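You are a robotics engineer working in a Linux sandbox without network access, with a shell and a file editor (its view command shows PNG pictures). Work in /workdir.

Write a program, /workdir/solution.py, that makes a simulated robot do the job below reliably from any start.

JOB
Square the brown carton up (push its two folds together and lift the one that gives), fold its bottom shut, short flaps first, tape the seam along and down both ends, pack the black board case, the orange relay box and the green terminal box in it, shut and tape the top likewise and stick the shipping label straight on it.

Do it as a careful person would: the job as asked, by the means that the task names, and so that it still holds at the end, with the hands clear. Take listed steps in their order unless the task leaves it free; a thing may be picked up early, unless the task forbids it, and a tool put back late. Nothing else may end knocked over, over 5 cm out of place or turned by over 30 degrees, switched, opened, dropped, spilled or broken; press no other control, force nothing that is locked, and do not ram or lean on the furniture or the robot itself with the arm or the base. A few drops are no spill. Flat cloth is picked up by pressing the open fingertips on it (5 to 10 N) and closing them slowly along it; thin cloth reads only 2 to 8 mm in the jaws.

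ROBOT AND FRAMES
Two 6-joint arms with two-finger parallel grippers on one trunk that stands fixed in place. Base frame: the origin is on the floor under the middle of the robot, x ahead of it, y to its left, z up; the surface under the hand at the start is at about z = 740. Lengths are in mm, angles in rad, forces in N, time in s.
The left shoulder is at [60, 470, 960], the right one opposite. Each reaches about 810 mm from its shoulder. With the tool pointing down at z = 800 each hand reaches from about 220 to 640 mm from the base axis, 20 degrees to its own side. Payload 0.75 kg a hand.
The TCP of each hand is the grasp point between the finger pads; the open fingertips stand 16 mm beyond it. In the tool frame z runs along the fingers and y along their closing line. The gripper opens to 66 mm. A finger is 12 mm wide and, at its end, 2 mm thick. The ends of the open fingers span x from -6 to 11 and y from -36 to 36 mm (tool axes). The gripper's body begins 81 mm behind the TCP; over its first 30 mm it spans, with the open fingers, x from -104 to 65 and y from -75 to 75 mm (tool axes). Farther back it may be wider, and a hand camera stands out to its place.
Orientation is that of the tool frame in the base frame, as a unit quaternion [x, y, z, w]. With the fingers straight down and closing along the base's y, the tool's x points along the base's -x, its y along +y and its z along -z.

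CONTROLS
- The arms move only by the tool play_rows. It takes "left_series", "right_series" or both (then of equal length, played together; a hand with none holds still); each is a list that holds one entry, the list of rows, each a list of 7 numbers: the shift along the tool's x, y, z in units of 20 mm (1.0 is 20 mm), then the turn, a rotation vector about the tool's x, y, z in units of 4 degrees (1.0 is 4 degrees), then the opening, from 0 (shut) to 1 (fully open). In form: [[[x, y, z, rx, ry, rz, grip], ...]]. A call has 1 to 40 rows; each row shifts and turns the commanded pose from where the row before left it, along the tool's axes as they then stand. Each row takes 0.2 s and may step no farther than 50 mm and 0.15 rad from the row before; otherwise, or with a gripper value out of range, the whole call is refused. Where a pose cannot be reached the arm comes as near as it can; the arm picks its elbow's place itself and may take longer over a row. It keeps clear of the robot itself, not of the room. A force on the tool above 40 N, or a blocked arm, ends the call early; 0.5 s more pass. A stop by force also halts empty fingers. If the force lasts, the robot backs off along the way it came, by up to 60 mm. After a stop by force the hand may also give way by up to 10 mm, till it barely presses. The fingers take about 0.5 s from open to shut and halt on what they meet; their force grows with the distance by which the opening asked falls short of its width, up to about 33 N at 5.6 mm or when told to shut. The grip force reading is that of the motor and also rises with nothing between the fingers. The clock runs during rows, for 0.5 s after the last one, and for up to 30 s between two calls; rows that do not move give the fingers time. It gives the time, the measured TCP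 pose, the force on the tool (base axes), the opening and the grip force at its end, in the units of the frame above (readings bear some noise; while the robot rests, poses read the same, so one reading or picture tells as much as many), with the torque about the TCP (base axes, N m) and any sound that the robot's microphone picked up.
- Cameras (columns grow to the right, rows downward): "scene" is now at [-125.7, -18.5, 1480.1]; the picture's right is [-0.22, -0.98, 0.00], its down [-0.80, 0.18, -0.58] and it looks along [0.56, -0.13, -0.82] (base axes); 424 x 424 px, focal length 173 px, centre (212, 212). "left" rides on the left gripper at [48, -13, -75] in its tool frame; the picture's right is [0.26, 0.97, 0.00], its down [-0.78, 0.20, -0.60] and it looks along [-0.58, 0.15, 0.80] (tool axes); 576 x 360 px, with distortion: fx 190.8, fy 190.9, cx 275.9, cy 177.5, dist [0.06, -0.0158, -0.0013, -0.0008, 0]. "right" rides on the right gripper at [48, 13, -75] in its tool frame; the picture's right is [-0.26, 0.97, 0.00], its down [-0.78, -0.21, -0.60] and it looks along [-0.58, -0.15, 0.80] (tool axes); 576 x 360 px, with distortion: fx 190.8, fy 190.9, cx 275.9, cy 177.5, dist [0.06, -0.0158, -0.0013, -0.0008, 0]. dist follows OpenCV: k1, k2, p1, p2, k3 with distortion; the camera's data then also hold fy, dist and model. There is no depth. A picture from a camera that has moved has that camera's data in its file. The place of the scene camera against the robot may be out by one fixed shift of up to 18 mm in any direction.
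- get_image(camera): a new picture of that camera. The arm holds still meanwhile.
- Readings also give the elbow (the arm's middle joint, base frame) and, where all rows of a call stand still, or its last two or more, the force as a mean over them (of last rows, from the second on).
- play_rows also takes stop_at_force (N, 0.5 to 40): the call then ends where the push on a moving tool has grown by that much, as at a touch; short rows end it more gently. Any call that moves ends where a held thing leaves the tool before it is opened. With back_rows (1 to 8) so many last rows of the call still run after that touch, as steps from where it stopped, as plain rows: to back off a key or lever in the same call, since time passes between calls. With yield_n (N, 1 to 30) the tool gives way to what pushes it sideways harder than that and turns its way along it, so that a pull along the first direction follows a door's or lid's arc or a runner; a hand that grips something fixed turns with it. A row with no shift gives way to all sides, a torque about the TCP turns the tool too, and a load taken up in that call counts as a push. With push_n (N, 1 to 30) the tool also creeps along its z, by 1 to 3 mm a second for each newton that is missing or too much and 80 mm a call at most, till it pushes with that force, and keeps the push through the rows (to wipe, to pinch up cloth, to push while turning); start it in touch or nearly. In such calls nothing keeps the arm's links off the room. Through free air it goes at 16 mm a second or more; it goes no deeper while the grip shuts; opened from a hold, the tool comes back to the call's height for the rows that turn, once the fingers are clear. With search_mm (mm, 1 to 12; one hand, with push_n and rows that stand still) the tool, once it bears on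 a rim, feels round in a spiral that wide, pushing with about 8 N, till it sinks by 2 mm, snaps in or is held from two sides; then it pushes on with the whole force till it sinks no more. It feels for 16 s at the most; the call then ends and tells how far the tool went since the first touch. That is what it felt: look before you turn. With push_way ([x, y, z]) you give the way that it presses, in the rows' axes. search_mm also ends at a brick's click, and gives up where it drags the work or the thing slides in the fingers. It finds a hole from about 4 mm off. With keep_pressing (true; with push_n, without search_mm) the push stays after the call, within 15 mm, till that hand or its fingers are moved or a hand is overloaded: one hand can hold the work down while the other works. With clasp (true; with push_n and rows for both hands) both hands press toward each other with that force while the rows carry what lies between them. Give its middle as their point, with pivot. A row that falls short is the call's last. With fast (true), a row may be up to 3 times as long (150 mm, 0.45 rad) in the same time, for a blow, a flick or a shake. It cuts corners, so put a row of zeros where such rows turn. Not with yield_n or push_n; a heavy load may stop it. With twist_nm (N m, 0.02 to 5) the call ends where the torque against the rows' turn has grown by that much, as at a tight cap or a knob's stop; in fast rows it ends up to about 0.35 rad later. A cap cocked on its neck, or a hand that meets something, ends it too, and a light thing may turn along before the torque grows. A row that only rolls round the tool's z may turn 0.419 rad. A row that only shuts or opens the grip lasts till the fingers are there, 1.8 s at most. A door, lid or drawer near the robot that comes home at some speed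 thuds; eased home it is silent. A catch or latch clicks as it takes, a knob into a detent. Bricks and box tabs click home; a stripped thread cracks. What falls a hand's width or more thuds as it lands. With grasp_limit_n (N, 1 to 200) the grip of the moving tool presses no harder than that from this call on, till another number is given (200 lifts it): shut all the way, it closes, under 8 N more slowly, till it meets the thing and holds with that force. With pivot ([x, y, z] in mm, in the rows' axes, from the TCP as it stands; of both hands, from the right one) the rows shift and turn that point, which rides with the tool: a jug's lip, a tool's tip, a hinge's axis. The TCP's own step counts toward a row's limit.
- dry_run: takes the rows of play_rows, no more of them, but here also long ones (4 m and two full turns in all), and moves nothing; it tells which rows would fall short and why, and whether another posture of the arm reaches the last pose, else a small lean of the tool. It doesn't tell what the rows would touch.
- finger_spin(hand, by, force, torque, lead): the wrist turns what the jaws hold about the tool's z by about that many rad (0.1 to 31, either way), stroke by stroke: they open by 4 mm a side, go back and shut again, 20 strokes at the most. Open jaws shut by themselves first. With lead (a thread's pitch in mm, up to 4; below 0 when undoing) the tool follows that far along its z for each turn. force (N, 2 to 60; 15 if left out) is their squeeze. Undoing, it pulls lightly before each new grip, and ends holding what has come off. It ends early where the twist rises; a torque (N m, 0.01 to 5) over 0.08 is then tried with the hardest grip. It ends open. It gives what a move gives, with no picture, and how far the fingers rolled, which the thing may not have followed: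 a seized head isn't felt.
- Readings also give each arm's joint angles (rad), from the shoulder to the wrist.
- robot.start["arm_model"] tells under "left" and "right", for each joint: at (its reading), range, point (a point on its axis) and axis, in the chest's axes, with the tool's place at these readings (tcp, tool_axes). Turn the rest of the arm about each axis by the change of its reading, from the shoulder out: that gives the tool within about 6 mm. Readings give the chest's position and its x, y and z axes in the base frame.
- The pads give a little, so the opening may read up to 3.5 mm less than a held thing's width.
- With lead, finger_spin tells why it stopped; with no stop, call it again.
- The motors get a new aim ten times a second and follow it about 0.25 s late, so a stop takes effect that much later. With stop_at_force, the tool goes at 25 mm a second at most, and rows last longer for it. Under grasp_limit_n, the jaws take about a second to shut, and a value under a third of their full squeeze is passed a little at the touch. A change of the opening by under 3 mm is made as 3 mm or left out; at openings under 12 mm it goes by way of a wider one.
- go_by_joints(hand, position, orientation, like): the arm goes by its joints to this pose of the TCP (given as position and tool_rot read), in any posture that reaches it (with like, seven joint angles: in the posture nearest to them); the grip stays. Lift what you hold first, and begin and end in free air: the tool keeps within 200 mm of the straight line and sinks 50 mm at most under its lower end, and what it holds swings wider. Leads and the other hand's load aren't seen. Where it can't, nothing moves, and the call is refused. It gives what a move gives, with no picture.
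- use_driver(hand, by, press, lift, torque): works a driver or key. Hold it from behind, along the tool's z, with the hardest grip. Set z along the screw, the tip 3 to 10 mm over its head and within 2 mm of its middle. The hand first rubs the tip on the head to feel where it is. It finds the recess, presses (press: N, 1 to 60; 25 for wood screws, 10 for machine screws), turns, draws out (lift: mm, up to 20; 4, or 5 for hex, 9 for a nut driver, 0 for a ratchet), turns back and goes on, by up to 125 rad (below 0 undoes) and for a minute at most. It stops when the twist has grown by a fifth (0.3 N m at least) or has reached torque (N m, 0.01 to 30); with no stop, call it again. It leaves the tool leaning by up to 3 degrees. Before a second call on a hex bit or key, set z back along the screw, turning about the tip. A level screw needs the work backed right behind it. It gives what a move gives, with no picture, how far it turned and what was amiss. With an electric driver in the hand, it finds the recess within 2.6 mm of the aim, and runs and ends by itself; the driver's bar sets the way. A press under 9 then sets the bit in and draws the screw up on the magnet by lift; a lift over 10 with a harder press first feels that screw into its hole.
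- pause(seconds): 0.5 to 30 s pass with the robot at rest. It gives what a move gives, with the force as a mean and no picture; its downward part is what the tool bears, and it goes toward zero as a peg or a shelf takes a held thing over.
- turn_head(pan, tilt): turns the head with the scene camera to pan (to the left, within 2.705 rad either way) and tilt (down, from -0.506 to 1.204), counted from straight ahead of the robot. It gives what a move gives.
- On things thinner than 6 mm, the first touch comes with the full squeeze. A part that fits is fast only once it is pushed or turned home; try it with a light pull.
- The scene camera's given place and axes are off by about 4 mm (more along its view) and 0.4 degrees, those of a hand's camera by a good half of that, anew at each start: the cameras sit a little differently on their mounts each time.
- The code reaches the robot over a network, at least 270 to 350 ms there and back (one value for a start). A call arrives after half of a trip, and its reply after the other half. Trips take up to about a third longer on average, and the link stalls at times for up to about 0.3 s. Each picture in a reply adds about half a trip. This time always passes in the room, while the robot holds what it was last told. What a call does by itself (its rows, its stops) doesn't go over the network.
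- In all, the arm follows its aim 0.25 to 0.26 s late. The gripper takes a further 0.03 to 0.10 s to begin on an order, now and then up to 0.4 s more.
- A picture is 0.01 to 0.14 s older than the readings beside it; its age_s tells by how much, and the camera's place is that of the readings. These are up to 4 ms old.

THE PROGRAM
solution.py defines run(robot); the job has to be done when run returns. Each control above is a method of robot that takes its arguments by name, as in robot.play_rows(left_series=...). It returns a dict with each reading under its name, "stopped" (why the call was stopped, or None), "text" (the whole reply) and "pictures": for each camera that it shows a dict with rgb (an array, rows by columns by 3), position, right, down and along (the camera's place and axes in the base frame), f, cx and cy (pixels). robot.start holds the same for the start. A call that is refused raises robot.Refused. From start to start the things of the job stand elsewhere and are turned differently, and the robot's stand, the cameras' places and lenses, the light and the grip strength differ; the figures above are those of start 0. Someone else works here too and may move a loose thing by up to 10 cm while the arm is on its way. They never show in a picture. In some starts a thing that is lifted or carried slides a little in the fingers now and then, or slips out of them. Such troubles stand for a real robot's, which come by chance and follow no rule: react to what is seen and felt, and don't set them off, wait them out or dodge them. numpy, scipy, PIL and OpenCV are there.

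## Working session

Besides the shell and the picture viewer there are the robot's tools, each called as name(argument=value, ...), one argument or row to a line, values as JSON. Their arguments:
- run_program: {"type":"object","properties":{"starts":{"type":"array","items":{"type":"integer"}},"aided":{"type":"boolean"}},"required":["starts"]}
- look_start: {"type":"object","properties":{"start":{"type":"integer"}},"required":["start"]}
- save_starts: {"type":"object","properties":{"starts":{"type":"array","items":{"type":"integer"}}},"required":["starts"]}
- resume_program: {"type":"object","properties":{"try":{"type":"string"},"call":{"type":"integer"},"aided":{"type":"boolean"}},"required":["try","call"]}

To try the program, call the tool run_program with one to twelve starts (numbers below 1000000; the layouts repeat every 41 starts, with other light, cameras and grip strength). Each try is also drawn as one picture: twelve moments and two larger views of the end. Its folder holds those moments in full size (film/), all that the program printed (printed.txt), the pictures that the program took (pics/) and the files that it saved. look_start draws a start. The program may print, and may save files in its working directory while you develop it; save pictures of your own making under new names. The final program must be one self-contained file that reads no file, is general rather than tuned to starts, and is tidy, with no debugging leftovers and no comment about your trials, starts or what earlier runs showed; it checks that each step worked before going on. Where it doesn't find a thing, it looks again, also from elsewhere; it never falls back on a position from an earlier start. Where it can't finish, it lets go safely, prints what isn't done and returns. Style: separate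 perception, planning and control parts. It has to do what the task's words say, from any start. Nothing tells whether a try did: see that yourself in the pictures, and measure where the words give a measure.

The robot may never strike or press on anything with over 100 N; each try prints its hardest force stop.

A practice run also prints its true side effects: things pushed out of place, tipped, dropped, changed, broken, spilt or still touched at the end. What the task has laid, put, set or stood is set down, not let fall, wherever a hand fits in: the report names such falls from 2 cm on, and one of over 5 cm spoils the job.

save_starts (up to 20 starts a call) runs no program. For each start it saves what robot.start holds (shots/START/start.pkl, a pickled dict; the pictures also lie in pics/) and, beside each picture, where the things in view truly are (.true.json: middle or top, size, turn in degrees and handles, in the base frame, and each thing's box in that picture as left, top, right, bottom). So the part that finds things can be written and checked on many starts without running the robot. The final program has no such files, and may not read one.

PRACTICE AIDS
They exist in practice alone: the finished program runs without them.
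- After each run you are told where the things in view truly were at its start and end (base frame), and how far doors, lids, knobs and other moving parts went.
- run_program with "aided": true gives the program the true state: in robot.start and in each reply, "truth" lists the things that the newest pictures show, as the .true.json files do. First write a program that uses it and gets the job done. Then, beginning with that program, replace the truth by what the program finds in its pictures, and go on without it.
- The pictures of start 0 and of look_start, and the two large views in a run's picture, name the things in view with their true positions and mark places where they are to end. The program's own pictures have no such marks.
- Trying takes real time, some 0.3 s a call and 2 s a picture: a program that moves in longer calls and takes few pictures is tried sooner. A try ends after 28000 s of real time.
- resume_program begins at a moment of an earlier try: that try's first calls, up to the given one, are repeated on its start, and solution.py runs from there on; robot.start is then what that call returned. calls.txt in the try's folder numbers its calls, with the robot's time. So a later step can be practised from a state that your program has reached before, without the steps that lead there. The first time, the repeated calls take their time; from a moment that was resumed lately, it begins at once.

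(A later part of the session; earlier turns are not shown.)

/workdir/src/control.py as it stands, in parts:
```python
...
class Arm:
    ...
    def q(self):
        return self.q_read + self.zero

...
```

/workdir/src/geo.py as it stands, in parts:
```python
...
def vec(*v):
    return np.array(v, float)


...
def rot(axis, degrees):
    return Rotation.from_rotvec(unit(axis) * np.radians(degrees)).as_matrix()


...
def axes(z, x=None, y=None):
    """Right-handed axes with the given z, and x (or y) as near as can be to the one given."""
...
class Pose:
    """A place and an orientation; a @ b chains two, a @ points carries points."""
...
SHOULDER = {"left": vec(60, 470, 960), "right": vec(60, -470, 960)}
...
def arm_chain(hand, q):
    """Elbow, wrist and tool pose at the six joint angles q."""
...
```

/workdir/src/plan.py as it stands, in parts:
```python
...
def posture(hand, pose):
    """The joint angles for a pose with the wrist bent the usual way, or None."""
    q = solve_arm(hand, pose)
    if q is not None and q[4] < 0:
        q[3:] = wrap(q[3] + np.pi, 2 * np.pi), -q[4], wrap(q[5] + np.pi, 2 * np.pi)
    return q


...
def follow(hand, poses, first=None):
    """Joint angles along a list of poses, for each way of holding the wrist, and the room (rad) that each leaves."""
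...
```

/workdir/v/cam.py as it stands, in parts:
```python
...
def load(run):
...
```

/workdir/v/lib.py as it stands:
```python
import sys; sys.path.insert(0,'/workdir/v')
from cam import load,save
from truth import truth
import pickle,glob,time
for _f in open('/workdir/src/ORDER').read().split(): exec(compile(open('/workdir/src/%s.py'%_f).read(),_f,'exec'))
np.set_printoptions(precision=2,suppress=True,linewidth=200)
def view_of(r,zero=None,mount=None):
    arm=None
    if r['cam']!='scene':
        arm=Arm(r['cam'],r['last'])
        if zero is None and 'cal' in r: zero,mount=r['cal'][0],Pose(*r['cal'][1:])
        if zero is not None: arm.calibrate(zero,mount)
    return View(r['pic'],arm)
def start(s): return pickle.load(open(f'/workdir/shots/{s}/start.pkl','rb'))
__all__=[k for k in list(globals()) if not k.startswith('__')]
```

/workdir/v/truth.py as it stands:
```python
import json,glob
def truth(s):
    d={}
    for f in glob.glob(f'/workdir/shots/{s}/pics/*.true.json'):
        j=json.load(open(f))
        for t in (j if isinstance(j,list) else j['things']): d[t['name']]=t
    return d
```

```bash
cd /workdir && cat src/plan.py src/see.py src/vision.py; cat exp/e8.py; cat v/t10.py; cat mk lg; ls runs
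```

```text
# ---------------------------------------------------------------- planning: room for the arms
def block(low, high):
    low, high = np.array(low, float), np.array(high, float)
    return Pose((low + high) / 2), (high - low) / 2


def _grid(*ranges):
    return np.array(list(itertools.product(*(np.linspace(*r) for r in ranges))))


BENCH_BLOCK = block((200, -1500, 600), (1100, 600, BENCH))
PLATE_BLOCK = block((-200, -640, 770), (180, 640, 835))
FINGER_POINTS = np.vstack([_grid((-back, fore, 2), (0, thick, 2), (z, z, 1)) for z, back, fore, thick in
                           ((16, 4, 8, 2), (-4, 11, 15, 8), (-24, 18, 22, 14), (-45, 25, 30, 20), (-68, 25, 28, 24))])
PALM_POINTS = np.vstack([_grid((-20, 20, 2), (-75, 75, 7), (-81, -105, 2)), _grid((45, 68, 2), (-28, 28, 3), (-72, -95, 2)),
                         _grid((-104, -40, 3), (-25, 25, 2), (-90, -150, 3)), _grid((-32, 32, 2), (-32, 32, 2), (-130, -220, 4))])
CAMERA = {hand: Pose((48, 13 * s, -75), axes(vec(-0.58, -0.15 * s, 0.8), x=vec(-0.26 * s, 0.97, 0)))
          for hand, s in SENSE.items()}


def hand_points(opening, fingers=True):
    """Points on the hand's skin, in the tool frame."""
    finger = FINGER_POINTS + opening / 2 * Y
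    return np.vstack([PALM_POINTS, finger, finger * vec(1, -1, 1)]) if fingers else PALM_POINTS


def arm_points(hand, q, skin):
    """Points on the hand, given in the tool frame, and along the forearm; and the girth of each."""
    elbow, wrist, tool = arm_chain(hand, q)
    forearm = elbow + np.linspace(0, 1, 7)[:, None] * (wrist - elbow)
    return np.vstack([tool @ skin, forearm]), np.r_[np.zeros(len(skin)), np.full(7, 38.0)]


def distances(points, blocks):
    """How far each point is from the nearest block; below zero inside one."""
    R, p, half = (np.array(part) for part in zip(*((pose.R, pose.p, half) for pose, half in blocks)))
    beyond = np.abs((points[None] - p[:, None]) @ R) - half[:, None]
    return (np.linalg.norm(np.maximum(beyond, 0), axis=2) + np.minimum(beyond.max(2), 0)).min(0)


def arm_blocks(hand, q):
    """Blocks that hold a whole arm."""
    elbow, wrist, tool = arm_chain(hand, q)
    blocks = [(tool @ pose, half) for pose, half in (block((-25, -58, -81), (30, 58, 16)), block((-20, -75, -105), (68, 75, -72)),
                                                     block((-104, -32, -225), (32, 32, -90)))]
    for a, b in ((SHOULDER[hand], elbow), (elbow, wrist)):
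        blocks.append((Pose((a + b) / 2, axes(b - a, x=vec(0.6, 0.7, 0.1))), vec(38, 38, np.linalg.norm(b - a) / 2 + 20)))
    return blocks


def clearance(hand, q, skin, blocks):
    points, girth = arm_points(hand, q, skin)
    return (distances(points, blocks) - girth).min()


def find_route(hand, start, end, skin, blocks, margin=25.0):
    """Joint angles to go through from start to end, clear of the blocks; nearer only close to either end."""
    near = [min(margin, clearance(hand, q, skin, blocks) - 3) for q in (start, end)]
    ends = [tool_pose(hand, q).p for q in (start, end)]

    def clear(a, b):
        count = int(np.abs((b - a) * JOINT_PACE).max() * 1.5) + 2
        for t in np.random.default_rng(0).permutation(np.linspace(0, 1, count)):
            q = a + t * (b - a)
            place = tool_pose(hand, q).p
            need = min(margin, *(least + 0.1 * np.linalg.norm(place - p) for least, p in zip(near, ends)))
            if clearance(hand, q, skin, blocks) < need:
                return False
        return True

    if clear(start, end):
        return [end]
    random = np.random.default_rng(1)

    def nearby(q):
        while True:
            pose = tool_pose(hand, q + random.normal(size=6) * random.uniform(0, 0.3)).backed(random.uniform(0, 100))
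            via = solve_arm(hand, pose.shifted(random.uniform(0, 200) * Z), q)
            if usable(via):
                return via

    cost = lambda way: sum(np.linalg.norm((b - a) * JOINT_PACE) for a, b in zip([start] + way, way))
    ways = [[nearby(start + random.uniform() * (end - start)), end] for _ in range(80)]
    ways += [[nearby(start), nearby(end), end] for _ in range(300)]
    for way in sorted(ways, key=cost):
        if all(clear(a, b) for a, b in zip([start] + way, way)):
            return way
    raise Trouble("no clear way for the %s arm" % hand)


def usable(q, room=0.1):
    return joint_room(q) > room and q[4] > room + 0.05


def posture(hand, pose):
    """The joint angles for a pose with the wrist bent the usual way, or None."""
    q = solve_arm(hand, pose)
    if q is not None and q[4] < 0:
        q[3:] = wrap(q[3] + np.pi, 2 * np.pi), -q[4], wrap(q[5] + np.pi, 2 * np.pi)
    return q


def finger_blocks(tool, opening=OPEN):
    return [(tool @ Pose((2, side * (opening / 2 + 12), -36)), vec(22, 12, 52)) for side in (-1, 1)]


def in_sight(hand, tool, points, opening=OPEN):
    """Which points a hand's camera sees past its own fingers."""
    camera = tool @ CAMERA[hand]
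    c = camera.inv() @ points
    framed = (np.abs(c[:, 0]) < 1.2 * c[:, 2]) & (np.abs(c[:, 1]) < 0.8 * c[:, 2])
    return framed & ~rays_hit(finger_blocks(tool, opening), camera.p, points, 1)


def calibration_postures(hand, start, blank, obstacles, count=8):
    """Postures from which the flat carton tells most about the joints' zeros and the camera's mount."""
    rim = blank @ np.array([(s, v, 5) for s in np.linspace(-110, 260, 7) for v in (-124, 124)]
                           + [(s, v, 5) for s in (-110, 260) for v in (-80, -27, 27, 80)])
    across = np.array([blank.R[:, 1]] * 14 + [blank.R[:, 0]] * 8)
    random, options = np.random.default_rng(2), []
    for _ in range(6000):
        eye = blank @ vec(75, 0, 0) + random.uniform((-220, -300, 170), (150, 420, 380))
        sight = blank @ vec(75, 0, 0) + random.normal(size=3) * vec(50, 50, 0) - eye
        tool = Pose(eye, axes(sight, x=random.normal(size=3))) @ CAMERA[hand].inv()
        q = posture(hand, tool)
        if not usable(q, 0.25) or abs(q[3]) > 2 or abs(q[5]) > 2.5:
            continue
        seen = in_sight(hand, tool, rim)
        if seen.sum() < 13 or clearance(hand, q, hand_points(OPEN), obstacles) < 50:
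            continue

        def bearings(x):
            c = (tool_pose(hand, q + x[:6] * ZERO_SPREAD) @ CAMERA[hand] @ small_pose(x[6:] * MOUNT_SPREAD)).inv() @ (
                rim[seen] + np.array([0 * across[seen], across[seen]]))
            return 190 * c[..., :2] / c[..., 2:]

        at, beside = bearings(np.zeros(12))
        normal = (beside - at) / np.linalg.norm(beside - at, axis=1)[:, None]
        slopes = np.column_stack([((bearings(1e-3 * e)[0] - at) * normal).sum(1) for e in np.eye(12)]) / 1e-3
        options.append((q, slopes.T @ slopes))
        if len(options) == 150:
            break
    if len(options) < count:
        raise Trouble("the %s hand cannot look at the carton" % hand)
    information, chosen = np.eye(12), []
    for _ in range(count):
        q, gain = options.pop(int(np.argmax([np.linalg.slogdet(information + gain)[1] for _, gain in options])))
        information = information + gain
        chosen.append(q)
    tour = [start]
    while chosen:
        tour.append(chosen.pop(int(np.argmin([np.abs((q - tour[-1]) * JOINT_PACE).max() for q in chosen]))))
    return tour[1:]


def follow(hand, poses, first=None):
    """Joint angles along a list of poses, for each way of holding the wrist, and the room (rad) that each leaves."""
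    fine = [poses[0]] + [a.toward(b, share) for a, b in zip(poses, poses[1:])
                         for count in [int(max(a.gap(b)[0] / 40, a.gap(b)[1] / 8)) + 1]
                         for share in np.arange(1, count + 1) / count]
    options = []
    for near in [first] if first is not None else (vec(0, 0, 0, 0, 1, 0), vec(0, 0, 0, np.pi, -1, np.pi)):
        path = [solve_arm(hand, fine[0], near)]
        if path[0] is not None and first is None:
            if path[0][4] * near[4] < 0:
                path[0][3:] = path[0][3] + np.pi, -path[0][4], path[0][5] + np.pi
            path[0][[3, 5]] = wrap(path[0][[3, 5]], 2 * np.pi)
        for pose in fine[1:]:
            if path[-1] is not None:
                path.append(solve_arm(hand, pose, path[-1]))
        room = min(map(joint_room, path))
        if room > 0:
            room = min(room, min(abs(q[4]) for q in path) - 0.1)
        options.append((room, path))
    return max(options, key=lambda option: option[0])
# ---------------------------------------------------------------- perception: the things on the bench
ZERO_SPREAD = np.radians(vec(2, 2, 2, 4, 3, 3))
MOUNT_SPREAD = vec(2.3, 2.3, 4, 0.25, 0.25, 0.25)


def small_pose(x):
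    return Pose(x[:3], from_rotvec(np.radians(x[3:])))


def card_score(rgb):
    """+1 for the colour of card, 0 for what is too dark to tell, -1 for other colours."""
    r, g, b = np.moveaxis(rgb + 1, -1, 0)
    card = (b / r > 0.36) & (b / r < 0.8) & (g / r > 0.68) & (g / r < 0.95)
    return np.where(rgb.max(-1) < 55, 0, np.where(card, 1, -1)).astype(np.float32)


def find_flat_carton(view):
    """x, y and turn of the flat carton, roughly; None if it isn't seen."""
    scale = 4.0
    rgb, places = view.from_above(BENCH + 10, scale)
    score, best = card_score(rgb), (0.0, None)
    centre = vec(score.shape[1], score.shape[0]) / 2
    for yaw in np.arange(-180, 0, 2.0):
        to_map = cv2.getRotationMatrix2D(tuple(centre), 90 + yaw, 1.0)
        turned = cv2.warpAffine(score, to_map, (score.shape[1], score.shape[1]), flags=cv2.WARP_INVERSE_MAP | cv2.INTER_LINEAR)
        mean = cv2.blur(turned, (int(370 / scale) | 1, int(246 / scale) | 1), borderType=cv2.BORDER_CONSTANT)
        _, top, _, spot = cv2.minMaxLoc(mean)
        if top > best[0]:
            column, row = to_map @ vec(*spot, 1)
            middle = places[0, 0] + scale * vec(row, column, 0)
            best = (top, np.r_[(middle - 75 * rot(Z, yaw) @ X)[:2], yaw])
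    return best[1] if best[0] > 0.6 else None


def calibrate_arms(views, flat, known=None):
    """Joint zeros and camera mounts of both arms, and the flat carton's place, from hand pictures of it."""
    guess = np.r_[flat, np.zeros(24)]
    spread = np.r_[15, 15, 3, ZERO_SPREAD, MOUNT_SPREAD, ZERO_SPREAD, MOUNT_SPREAD]
    part = lambda p, hand: (p[3:9], small_pose(p[9:15])) if hand == "left" else (p[15:21], small_pose(p[21:27]))
    cameras = lambda p: [view.calibrated(*part(p, view.hand)) for view in views]
    p, doubt, agree = fit_outline(views, lambda p: lying(*p[:3]).blocks(), guess, spread, cameras,
                                  (36, 28, 20, 14, 10, 6, 4, 3), known)
    return p, doubt, agree, {hand: part(p, hand) for hand in HANDS}
# ---------------------------------------------------------------- perception: cameras and outlines
class View:
    """A picture and the camera that took it."""

    def __init__(self, picture, arm=None):
        self.rgb = cv2.GaussianBlur(np.asarray(picture["rgb"], np.float32), (0, 0), 0.7)
        self.focal = vec(picture["f"], picture.get("fy", picture["f"]))
        self.centre = vec(picture["cx"], picture["cy"])
        self.dist = np.array(picture.get("dist", np.zeros(5)), float)
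        self.given = Pose(picture["position"], axes(picture["along"], x=np.array(picture["right"], float)))
        self.hand, self.pose = None, self.given
        if arm is not None:
            self.hand, self.q_read = arm.hand, arm.q_read
            self.on_tool = tool_pose(arm.hand, arm.q_read).inv() @ self.given
            self.pose = self.calibrated(arm.zero, arm.mount)
        self.value = self.rgb.mean(2)
        self.warmth = self.rgb[..., 0] - self.rgb[..., 2]

    def calibrated(self, zero, mount):
        return tool_pose(self.hand, self.q_read + zero) @ self.on_tool @ mount

    def project(self, points, pose=None):
        pose = pose or self.pose
        c = (points - pose.p) @ pose.R
        depth = np.maximum(c[..., 2], 1e-3)
        x, y = c[..., 0] / depth, c[..., 1] / depth
        k1, k2, p1, p2, k3 = self.dist
        r2 = np.minimum(x * x + y * y, 4.2)
        gain = 1 + r2 * (k1 + r2 * (k2 + r2 * k3))
        bent = np.stack([x * gain + 2 * p1 * x * y + p2 * (r2 + 2 * x * x),
                         y * gain + p1 * (r2 + 2 * y * y) + 2 * p2 * x * y], -1)
        return np.clip(self.centre + self.focal * bent, -1e4, 1e4)

    def sample(self, image, uv):
        """The image at these pixels; nan outside the picture."""
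        return ndimage.map_coordinates(image, [uv[..., 1], uv[..., 0]], order=1, cval=np.nan)

    def from_above(self, height, scale=2.0):
        """The picture as a map of the bench, right for what lies at that height; and each cell's place."""
        x, y = np.meshgrid(np.arange(150, 850, scale), np.arange(-850, 450, scale), indexing="ij")
        places = np.stack([x, y, np.full_like(x, height)], -1)
        uv = self.project(places).astype(np.float32)
        return cv2.remap(self.rgb, uv[..., 0], uv[..., 1], cv2.INTER_LINEAR), places


def rays_hit(blocks, eye, points, limit=np.inf):
    """Whether the rays from the eye through the points meet a block (pose, half size); limit 1 is at the point."""
    hit = np.zeros(len(points), bool)
    for pose, half in blocks:
        origin, way = pose.inv() @ eye, (points - eye) @ pose.R
        way[np.abs(way) < 1e-9] = 1e-9
        a, b = (-half - origin) / way, (half - origin) / way
        enter, leave = np.minimum(a, b).max(1), np.maximum(a, b).min(1)
        hit |= (enter < leave) & (enter < limit) & (leave > 0)
    return hit


class Outline:
    """Points on the outline of a group of blocks as an eye sees it, each tied to its block."""

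    def __init__(self, blocks, eye, spacing=6.0):
        found = []
        for index, (pose, half) in enumerate(blocks):
            origin = pose.inv() @ eye
            for a, side_b, side_c in itertools.product(range(3), (-1, 1), (-1, 1)):
                b, c = (a + 1) % 3, (a + 2) % 3
                sees_b, sees_c = side_b * origin[b] > half[b], side_c * origin[c] > half[c]
                if half[a] < spacing or sees_b == sees_c:
                    continue
                count = int(2 * half[a] / spacing)
                local = np.zeros((count, 3))
                local[:, a] = half[a] * ((2 * np.arange(count) + 1) / count - 1)
                local[:, b], local[:, c] = side_b * half[b], side_c * half[c]
                out = np.cross(np.eye(3)[a], local - origin)
                out *= (np.sign(side_b * out[:, b] + side_c * out[:, c]) / np.linalg.norm(out, axis=1))[:, None]
                breadth = 2 * half[c if sees_b else b] * np.abs(out[:, c if sees_b else b])
                found.append(np.column_stack([np.full(count, index), local, pose @ local, out @ pose.R.T,
                                              np.tile(pose.R[:, a], (count, 1)), breadth, np.full(count, half[c if sees_b else b])]))
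        found = np.vstack(found)
        points, out = found[:, 4:7], found[:, 7:10]
        distance = np.linalg.norm(points - eye, axis=1)[:, None]
        found = found[~rays_hit(blocks, eye, points + 0.3 * out) & ~rays_hit(blocks, eye, points + 0.02 * distance * out)]
        self.index, self.local, self.points = found[:, 0].astype(int), found[:, 1:4], found[:, 4:7]
        self.out, self.along = found[:, 7:10], found[:, 10:13]
        self.rim = np.where(found[:, 14] < 4, found[:, 13], 0)      # how broad a board's cut edge shows beside it

    def moved(self, blocks):
        R, p = np.array([pose.R for pose, _ in blocks]), np.array([pose.p for pose, _ in blocks])
        return np.einsum("nij,nj->ni", R[self.index], self.local) + p[self.index]


def find_edges(view, pose, outline, reach):
    """Near each outline point, the place where brown card ends: pixels, normals, and which were found."""
    uv = view.project(outline.points, pose)
    tangent = view.project(outline.points + 0.5 * outline.along, pose) - uv
    normal = tangent[:, ::-1] * vec(-1, 1) / (np.linalg.norm(tangent, axis=1)[:, None] + 1e-9)
    normal *= np.sign(((view.project(outline.points + 0.5 * outline.out, pose) - uv) * normal).sum(1))[:, None]
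    steps = np.arange(-reach - 3, reach + 3.01, 0.5)
    line = uv[:, None] + normal[:, None] * steps[None, :, None]
    warmth, value = view.sample(view.warmth, line), view.sample(view.value, line)
    fall = np.nan_to_num(warmth[:, :-4] - warmth[:, 4:], nan=-1)
    fall[:, :4] = fall[:, -4:] = -1
    n, i = np.arange(len(uv)), np.clip(fall.argmax(1), 1, fall.shape[1] - 4)
    before, peak, after = fall[n, i - 1], fall[n, i], fall[n, i + 1]
    offset = steps[i + 2] + 0.25 * (before - after) / np.minimum(before - 2 * peak + after, -1e-6)
    inner, outer = np.maximum(i - 3, 0), i + 7
    found = ((peak > 12) & (before > 0) & (after > 0) & (warmth[n, inner] > 15) & (warmth[n, outer] < 8)
             & (value[n, outer] > 60) & ((outline.points - pose.p) @ pose.R[:, 2] > 20))
    return uv + normal * offset[:, None], normal, found


def fit_outline(views, model, guess, spread, cameras=None, reaches=(12, 8, 5, 3), start=None):
    """Fit model(parameters) -> blocks to the card's outline in the views.

    spread is how far each parameter may be off the guess. Gives the parameters, their uncertainty and, for each
    view, how many outline points agree."""
    cameras = cameras or (lambda _: [view.pose for view in views])
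    x = np.zeros(len(guess)) if start is None else (start - guess) / spread
    for reach in reaches:
        blocks, matches = model(guess + x * spread), []
        for view, pose in zip(views, cameras(guess + x * spread)):
            outline = Outline(blocks, pose.p)
            uv, normal, found = find_edges(view, pose, outline, reach)
            blur = view.focal[0] * outline.rim / np.linalg.norm(outline.points - pose.p, axis=1)
            matches.append((outline, uv, normal, found / (1 + 2 * blur)))

        def misses(x):
            blocks = model(guess + x * spread)
            return [((view.project(outline.moved(blocks), pose) - uv) * normal).sum(1) * weight
                    for view, pose, (outline, uv, normal, weight) in zip(views, cameras(guess + x * spread), matches)]

        scale = reach / 6
        for _ in range(4):
            miss = np.concatenate(misses(x))
            slopes = np.column_stack([np.concatenate(misses(x + 1e-3 * e)) - miss for e in np.eye(len(x))]) / 1e-3
            trust = 1 / (1 + (miss / scale) ** 2) / (1 + scale) ** 2
            information = slopes.T @ (trust[:, None] * slopes) + np.eye(len(x))
            x = x - np.linalg.solve(information, slopes.T @ (trust * miss) + x)
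    agree = [int(((np.abs(miss) < weight) & (weight > 0)).sum()) for miss, (*_, weight) in zip(misses(x), matches)]
    return guess + x * spread, spread * np.sqrt(np.diag(np.linalg.inv(information))), agree
ROLLER=vec(141,-50,0)
def run(robot):
    b=Bot(robot)
    b.go(right=Pose([330,-440,950],axes(-Z,x=-X))); b.pic('right')
    t=b.T['blue tape gun']; G=Pose(t['centre'],rot(Z,t['yaw']))
    C=Pose([399,-81,740],rot(Z,-76))
    b.go(left=[(tip(C@vec(-60,-70,60),rot(C.R[:,1],-45)@-Z,x=-X),0),tip(C@vec(-60,-70,0),rot(C.R[:,1],-45)@-Z,x=-X)],step=30)
    R=G.R@axes(-Z,x=-X)
    P=Pose(G@vec(-46,-19,-12),R)
    b.go(right=[P.backed(120),(P.backed(60),.55)],step=40,quiet=True)
    b.go(right=P,step=10,hold=1)
    b.go(right=0.,hold=3); log(b.last['right_finger_force']); b.pic('right')
    for dz in (15,30,50):
        b.go(right=P.shifted(dz*Z),step=6,hold=2)
    H=b.meas('right').inv()@gun_true(b,G.R); log('in hand',H.p,np.degrees(rotvec(H.R@axes(-Z,x=-X).T)))
    H=Pose(P.inv()@G.p,P.R.T@G.R)
    def at(p,d,lam):
        Rg=rot(np.cross(Z,d),lam)@axes(np.cross(-Z,-d),x=-Z)
        return Pose(p-Rg@ROLLER,Rg)@H.inv()
    d=unit(vec(-1,-.3,0))
    mid=P.shifted(60*Z); mid=mid.turned(rot(G.R[:,0],90),mid.p).shifted(50*Z)
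    b.go(right=mid,step=10); b.pic('scene')
    s0=C@vec(110,80,11+12)
    b.go(right=at(s0+70*Z,d,45),step=20,hold=1); b.pic('scene'); b.pic('left'); b.pic('right')
    Hn=b.meas('right').inv()@gun_true(b,(b.cmd['right']@H).R); log('in hand',Hn.p,np.degrees(rotvec(Hn.R@H.R.T))); H=Hn
    def roller(): log('   roller',gun_true(b,(b.cmd['right']@H).R)@ROLLER,'T',b.last['right_ft_torque'])
    for z in (25,10,0,-6): b.go(right=at(s0+z*Z,d,45),step=6,hold=1); roller()
    b.pic('left')
    for s in (20,50,90,130):
        b.go(right=at(s0-6*Z+s*d,d,45),step=8,hold=1); roller()
    b.pic('left'); b.pic('scene')
    for z in (15,40): b.go(right=at(s0+z*Z+140*d,d,45),step=6,hold=1); roller()
    b.pic('left')
    for lam in (20,0,-20): b.go(right=at(s0+30*Z+150*d,d,lam),step=10,hold=1); roller(); b.pic('left')
    b.go(right=at(s0+50*Z+190*d,d,-20),step=10,hold=1); roller(); b.pic('left'); b.pic('scene')
from lib import *
ROLLER=vec(141,-50,3)
def gun_at(p,u,P):
    a=np.radians(P); x=-(np.cos(a)*u+np.sin(a)*Z); y=-(np.sin(a)*u-np.cos(a)*Z); R=np.column_stack([x,y,np.cross(x,y)])
    return Pose(p-R@ROLLER,R)
def grip(g):
    a=np.radians(g); return Pose((-50,-17,-10),axes(vec(np.sin(a),0,-np.cos(a)),x=-X))
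for g in (0,20):
  for top in (915,843):
    print('gamma',g,'top',top)
    for xc,yc in ((375,-150),(400,-150),(375,-100),(400,-200),(430,-150)):
        o=''
        for az in (90,100,110,120,135,150):
            u=rot(Z,az)@X; C=vec(xc,yc,top)
            way=[(-150,-55,100),(-125,-55,100),(-125,12,100),(0,12,75),(125,12,45),(125,-55,45),(160,-55,60)]
            room,path=follow('right',[gun_at(C+s*u+z*Z,u,P)@grip(g) for s,z,P in way])
            if room>0:
                w=np.array([arm_chain('right',q)[1]-SHOULDER['right'] for q in path]); o+=' | %d: %.2f %3.0f-%3.0f'%(az,room,np.hypot(*w[:,:2].T).min(),np.linalg.norm(w,axis=1).max())
            else: o+=' | %d: ---          '%az
        print(xc,yc,o)
#!/bin/bash
# mk exp.py [run call]
cd /workdir; (for f in $(cat src/ORDER) replay dev; do cat src/$f.py; echo; echo; done; cat "$1"; echo; echo "_run=run"; if [ -n "$2" ]; then echo "def run(robot): _run(Replay(robot,'$2',$3))"; else echo "def run(robot): _run(Replay(robot))"; fi) > solution.py; python3 -m py_compile solution.py; date +%T
#!/bin/bash
# lg [from-call] [run]
cd /workdir; date +%T; if [ -n "$2" ]; then d=$(ls -d runs/$2* | tail -1); else d=$(ls -d runs/* | sort -t/ -k2 -n | tail -1); fi; echo $d
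awk -v n=${1:-0} '/^#[0-9]+/{split($1,a,"#"); if(a[2]+0>=n) on=1} on||n==0' $d/log.txt
002_start1
004_start0
005_start3
006_start5
007_start7
008_start7
009_start7
010_start7
011_start7
012_start7
013_start48
013_start7
014_start34
015_start34
016_start17
016_start34
017_start17
017_start34
018_start17
018_start34
019_start17
019_start34
020_start17
020_start34
021_start17
022_start17
023_start17
024_start17
025_start17
026_start17
027_start17
028_start17
029_start17
030_start17
031_start17
```

View /workdir/start0/pics/000_scene.png

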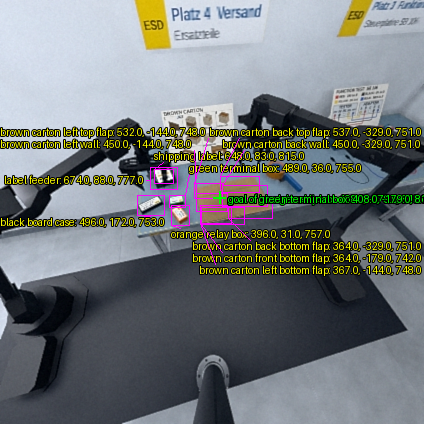

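```bash
cd /workdir && ls v/ runs/013_start7 runs/013_start7/pics runs/031_start17 | head -120; cat v/show.py v/lib.py; cat runs/031_start17/printed.txt | head; ./lg 70 031
```

```text
runs/013_start7:
calls.txt
film
film.png
log.txt
pics
printed.txt
solution.py

runs/013_start7/pics:
000_left.json
000_left.png
000_right.json
000_right.png
000_scene.json
000_scene.png

runs/031_start17:
calls.pkl
calls.txt
film
film.png
log.txt
pics
printed.txt
recs.pkl
solution.py

v/:
a.png
b.png
c2.py
c3.py
c4.py
c5.py
cal_016_start17.pkl
cal_016_start34.pkl
cam.py
fit0.py
fit1.py
kin_fit.py
lay.py
lib.py
mont.py
show.py
t10.py
t4.py
t5.py
t6.py
t7.py
t8.py
t9.py
top.py
track.py
track2.py
track3.py
truth.py
import sys,pickle,glob,numpy as np,cv2
# show.py run cols scale [indices]
sys.path.insert(0,'/workdir/v')
from cam import load
run=sys.argv[1]; rec=load(run); cols=int(sys.argv[2]); sc=float(sys.argv[3])
idx=range(len(rec))
if len(sys.argv)>4:
    idx=[]
    for a in sys.argv[4:]:
        if ':' in a: x,y=a.split(':'); idx+=list(range(len(rec)))[slice(int(x) if x else None,int(y) if y else None)]
        elif a.lstrip('-').isdigit(): idx.append(int(a)%len(rec))
        else: idx+=[i for i,r in enumerate(rec) if a in r['tag'] or a==r['cam']]
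W,H=int(576*sc),int(360*sc); ims=[]
for i in idx:
    r=rec[i]; p=r['pic']; im=p['rgb']
    if isinstance(im,bytes): im=cv2.imdecode(np.frombuffer(im,np.uint8),1)
    if r['cam']=='scene':
        d=np.array([400,-150,850.])-p['position']; z=d@p['along']; u=p['cx']+p['f']*(d@p['right'])/z; v=p['cy']+p['f']*(d@p['down'])/z
        k=W/(p['f']*1000/z); M=np.array([[k,0,W/2-k*u],[0,k,H/2-k*v]]); im=cv2.warpAffine(im,M,(W,H),flags=cv2.INTER_CUBIC)
    else:
        im=cv2.resize(im[::-1,::-1] if p['down'][2]>-.3 else im,(W,H),interpolation=cv2.INTER_CUBIC if sc>1 else cv2.INTER_AREA)
    im=np.ascontiguousarray(im); cv2.putText(im,f"{i} #{r['n']} {r['cam'][0]} {r['tag']}",(4,14),0,.5,(255,255,0),1,cv2.LINE_AA); ims.append(im)
while len(ims)%cols: ims.append(np.zeros((H,W,3),np.uint8))
cv2.imwrite('v/a.png',np.vstack([np.hstack(ims[i:i+cols]) for i in range(0,len(ims),cols)])[:,:,::-1]); print(run,len(rec))
import sys; sys.path.insert(0,'/workdir/v')
from cam import load,save
from truth import truth
import pickle,glob,time
for _f in open('/workdir/src/ORDER').read().split(): exec(compile(open('/workdir/src/%s.py'%_f).read(),_f,'exec'))
np.set_printoptions(precision=2,suppress=True,linewidth=200)
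def view_of(r,zero=None,mount=None):
    arm=None
    if r['cam']!='scene':
        arm=Arm(r['cam'],r['last'])
        if zero is None and 'cal' in r: zero,mount=r['cal'][0],Pose(*r['cal'][1:])
        if zero is not None: arm.calibrate(zero,mount)
    return View(r['pic'],arm)
def start(s): return pickle.load(open(f'/workdir/shots/{s}/start.pkl','rb'))
__all__=[k for k in list(globals()) if not k.startswith('__')]
20:51:46
runs/031_start17
#70 L(418 -64 992) e(1 -2 3)1 F(2 -1 4)  BB=14 FB=90 LB=90 Lw=87.4 RB=90 Rw=87.4 
#71 L(418 -61 987) e(1 1 -1)1 F(13 -13 -1)  BB=14 FB=90 LB=90 Lw=87.4 RB=90 Rw=87.4 
#72 L(416 -62 990) e(-1 1 2)0 F(12 -12 1)  BB=14 FB=90 LB=90 Lw=87.4 RB=90 Rw=87.4 
#73 L(415 -63 986) e(-1 -1 -3)1 F(-11 13 -1)  BB=14 FB=90 LB=90 Lw=87.4 RB=90 Rw=87.4 
#74 L(381 -69 969) e(0 -0 4)1 F(9 -3 5) R(376 -171 930) e(5 -1 -1)1 F(-1 -2 17)  BB=45 FB=90 LB=90 Lw=87.4 RB=90 Rw=87.4 
#75 L(371 -73 931) e(-8 -5 1)1 F(-4 6 17) R(377 -171 929) e(6 -1 -2)1 F(1 -0 11)  BB=90 FB=90 LB=90 Lw=87.4 RB=90 Rw=87.4 |carton (315 -140 864) y-80 t90 
#76 L(371 -74 930) e(-7 -5 -1)1 F(-4 8 28) R(378 -171 930) e(6 -1 -1)1 F(2 1 4)  BB=90 FB=90 LB=90 Lw=87.4 RB=90 Rw=87.4 |carton (316 -140 864) y-80 t90 
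#77 R(372 -229 999) e(1 -0 -1)0 F(2 1 -6)  BB=90 BT=2 FB=90 LB=90 Lw=87.5 RB=90 Rw=87.5 |carton (318 -140 864) y-80 t90 
#78 pic scene 
#79 pic right 
carton [ 392.5 -127.4  864. ] [ -0.    0.  -80.3] 87.5 [90.3 90.  90.3 90. ] [-1.2 -0.   2.1  0. ]
```

```bash
cd /workdir && python3 - <<'E'
import sys; sys.path.insert(0,'v')
from cam import load
for r in ('008','009','010','011','012','013_start7','013_start48'):
    try:
        rec=load(r); print(r,len(rec),[(i,x['cam'][0]) for i,x in enumerate(rec)])
    except Exception as e: print(r,e)
E
python3 v/show.py 031 2 1 -2 -1
```

```text
008 10 [(0, 's'), (1, 'r'), (2, 'l'), (3, 's'), (4, 'r'), (5, 'l'), (6, 's'), (7, 'r'), (8, 'l'), (9, 's')]
009 8 [(0, 'r'), (1, 'r'), (2, 'l'), (3, 's'), (4, 's'), (5, 'r'), (6, 'l'), (7, 's')]
010 5 [(0, 's'), (1, 'l'), (2, 'r'), (3, 's'), (4, 's')]
011 11 [(0, 's'), (1, 'r'), (2, 'r'), (3, 'r'), (4, 'r'), (5, 'r'), (6, 'l'), (7, 's'), (8, 'r'), (9, 'l'), (10, 's')]
012 15 [(0, 'r'), (1, 'r'), (2, 's'), (3, 's'), (4, 'l'), (5, 'r'), (6, 'l'), (7, 'l'), (8, 's'), (9, 'l'), (10, 'l'), (11, 'l'), (12, 'l'), (13, 'l'), (14, 's')]
013_start7 [Errno 2] No such file or directory: '/workdir/runs/013_start7/recs.pkl'
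013_start48 [Errno 2] No such file or directory: '/workdir/runs/013_start48/recs.pkl'
031 10
```

View /workdir/v/a.png

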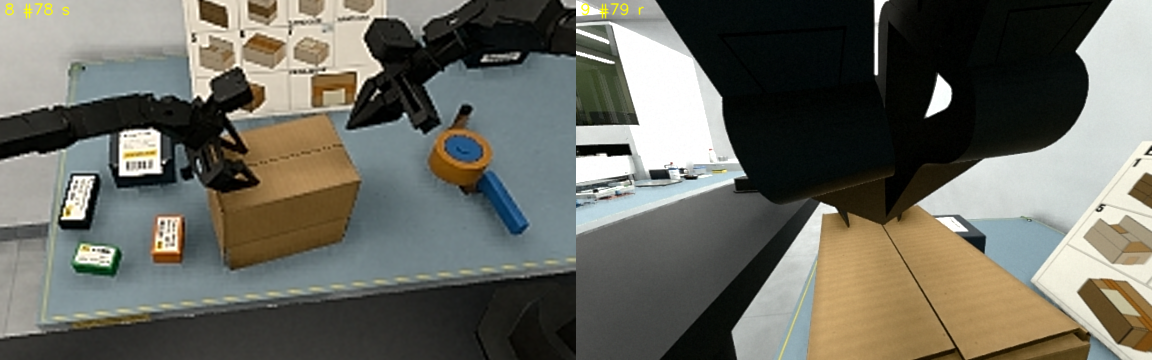

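```bash
cd /workdir && python3 v/show.py 012 2 1.3 0 1 4 5 6 7 && cp v/a.png v/b.png && python3 v/show.py 011 2 1.3 1 2 3 4
```

```text
012 15
011 11
```

View /workdir/v/b.png

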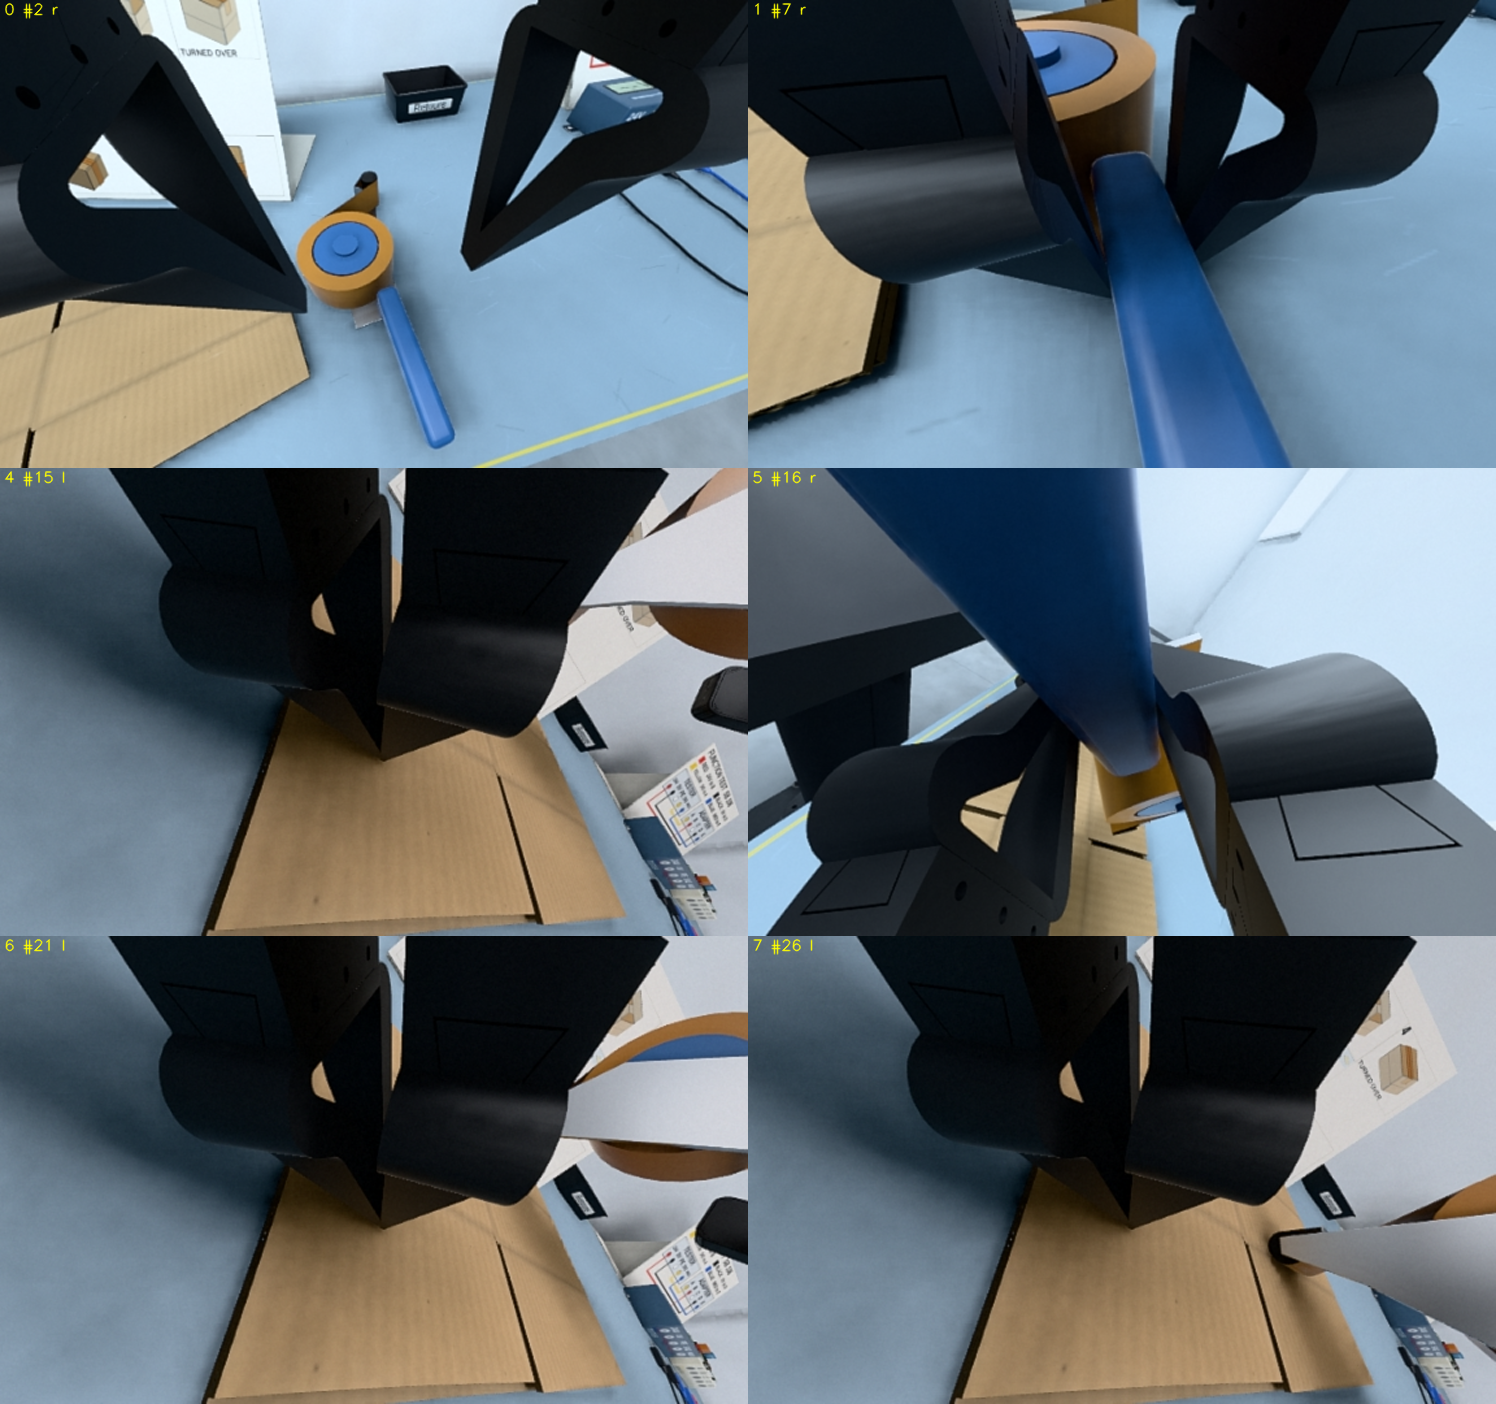

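View /workdir/v/a.png

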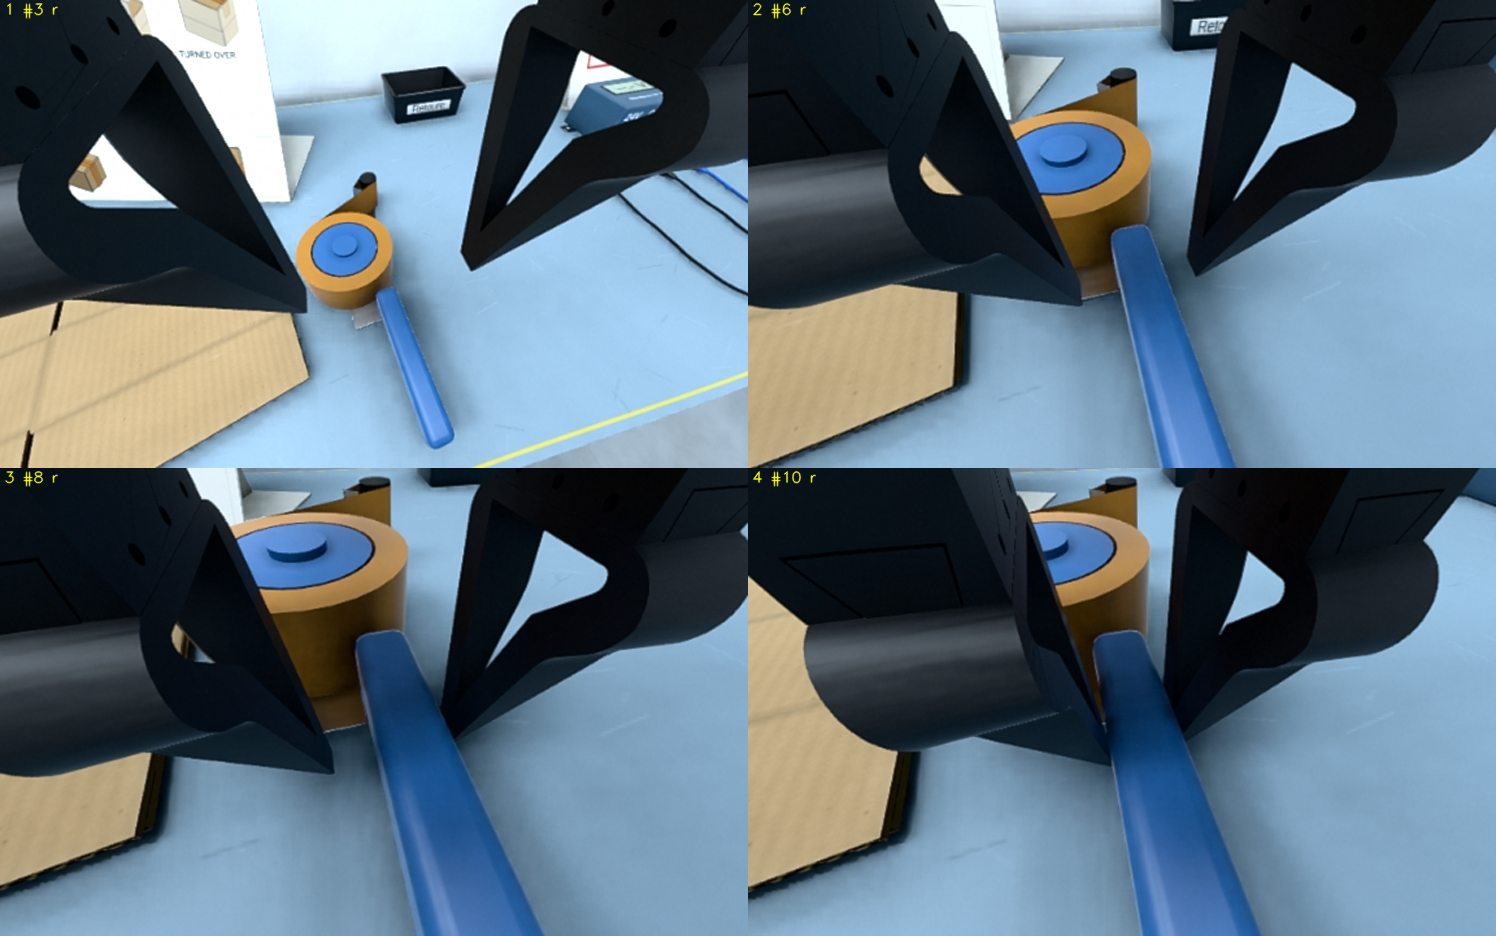

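```bash
cd /workdir && cat > v/t11.py <<'E'
from lib import *
import json
ROLLER=vec(141,-50,3)
def gun_at(p,u,P):
    a=np.radians(P); x=-(np.cos(a)*u+np.sin(a)*Z); y=-(np.sin(a)*u-np.cos(a)*Z); R=np.column_stack([x,y,np.cross(x,y)])
    return Pose(p-R@ROLLER,R)
def grip(g,sg):
    a=np.radians(g); return Pose((-50,-17,-10),axes(vec(np.sin(a),0,-np.cos(a)),x=sg*X))
for g in (0,25):
  for top in (915,843):
    print('gamma',g,'top',top)
    for xc,yc in ((385,-125),(400,-200),(450,-200)):
        o=''
        for az in (80,90,100,110,120,135,150,180):
            u=rot(Z,az)@X; C=vec(xc,yc,top)
            way=[(-150,-55,100),(-125,-55,100),(-125,12,100),(0,12,75),(125,12,45),(125,-55,45),(160,-55,60)]
            room,path=follow('right',[gun_at(C+s*u+z*Z,u,P)@grip(g,1) for s,z,P in way])
            if room>0:
                w=np.array([arm_chain('right',q)[1]-SHOULDER['right'] for q in path]); o+=' | %d: %.2f %3.0f-%3.0f'%(az,room,np.hypot(*w[:,:2].T).min(),np.linalg.norm(w,axis=1).max())
            else: o+=' | %d: ---          '%az
        print(xc,yc,o)
o=[]
for s in range(40):
    T=truth(s); t=T['blue tape gun'] if isinstance(T,dict) and 'blue tape gun' in T else None
    if t is None: print(s,'no gun'); continue
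    G=Pose(t['centre'],rot(Z,t['yaw'])); q=posture('right',G@grip(0,1)); o.append('%d:%.0f'%(s,np.degrees(q[5])))
print(*o)
E
cd v && python3 t11.py
```

```text
gamma 0 top 915
385 -125  | 80: ---           | 90: ---           | 100: 0.35 205-569 | 110: 0.45 237-523 | 120: 0.44 268-476 | 135: 0.41 287-401 | 150: 0.45 275-433 | 180: 0.34 181-569
400 -200  | 80: 0.27 149-584 | 90: 0.38 163-544 | 100: 0.43 195-501 | 110: 0.43 226-454 | 120: 0.42 243-406 | 135: 0.42 245-374 | 150: 0.48 217-441 | 180: 0.25 133-568
450 -200  | 80: 0.09 191-603 | 90: 0.39 210-560 | 100: 0.45 244-514 | 110: 0.43 272-466 | 120: 0.42 286-417 | 135: 0.44 280-420 | 150: 0.52 242-490 | 180: ---          
gamma 0 top 843
385 -125  | 80: ---           | 90: ---           | 100: 0.23 205-557 | 110: 0.39 237-511 | 120: 0.52 268-462 | 135: 0.68 287-385 | 150: 0.65 275-425 | 180: 0.24 181-563
400 -200  | 80: 0.16 149-573 | 90: 0.31 163-532 | 100: 0.43 195-487 | 110: 0.55 226-440 | 120: 0.65 243-390 | 135: 0.63 245-361 | 150: 0.54 217-434 | 180: 0.21 133-562
450 -200  | 80: 0.05 191-592 | 90: 0.27 210-549 | 100: 0.42 244-502 | 110: 0.54 272-452 | 120: 0.66 286-401 | 135: 0.69 280-411 | 150: 0.51 242-484 | 180: ---          
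gamma 25 top 915
385 -125  | 80: ---           | 90: ---           | 100: ---           | 110: ---           | 120: 0.11 286-551 | 135: 0.12 306-473 | 150: 0.08 294-489 | 180: ---          
400 -200  | 80: ---           | 90: ---           | 100: ---           | 110: 0.12 244-531 | 120: 0.12 262-482 | 135: 0.12 264-434 | 150: 0.05 236-493 | 180: ---          
450 -200  | 80: ---           | 90: ---           | 100: 0.01 263-590 | 110: 0.11 291-541 | 120: 0.12 305-489 | 135: 0.11 299-477 | 150: 0.02 261-537 | 180: ---          
gamma 25 top 843
385 -125  | 80: ---           | 90: ---           | 100: ---           | 110: ---           | 120: ---           | 135: ---           | 150: 0.01 294-459 | 180: 0.21 179-590
400 -200  | 80: ---           | 90: 0.10 177-603 | 100: ---           | 110: ---           | 120: ---           | 135: ---           | 150: 0.05 236-465 | 180: 0.16 111-587
450 -200  | 80: ---           | 90: ---           | 100: ---           | 110: ---           | 120: ---           | 135: ---           | 150: 0.06 261-514 | 180: ---          
0 no gun
2 no gun
4 no gun
6 no gun
7 no gun
9 no gun
10 no gun
11 no gun
13 no gun
16 no gun
20 no gun
21 no gun
22 no gun
23 no gun
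28 no gun
29 no gun
30 no gun
31 no gun
33 no gun
34 no gun
35 no gun
37 no gun
39 no gun
1:-176 3:141 5:177 8:-179 12:142 14:164 15:146 17:161 18:177 19:140 24:170 25:164 26:161 27:144 32:-158 36:156 38:144
```

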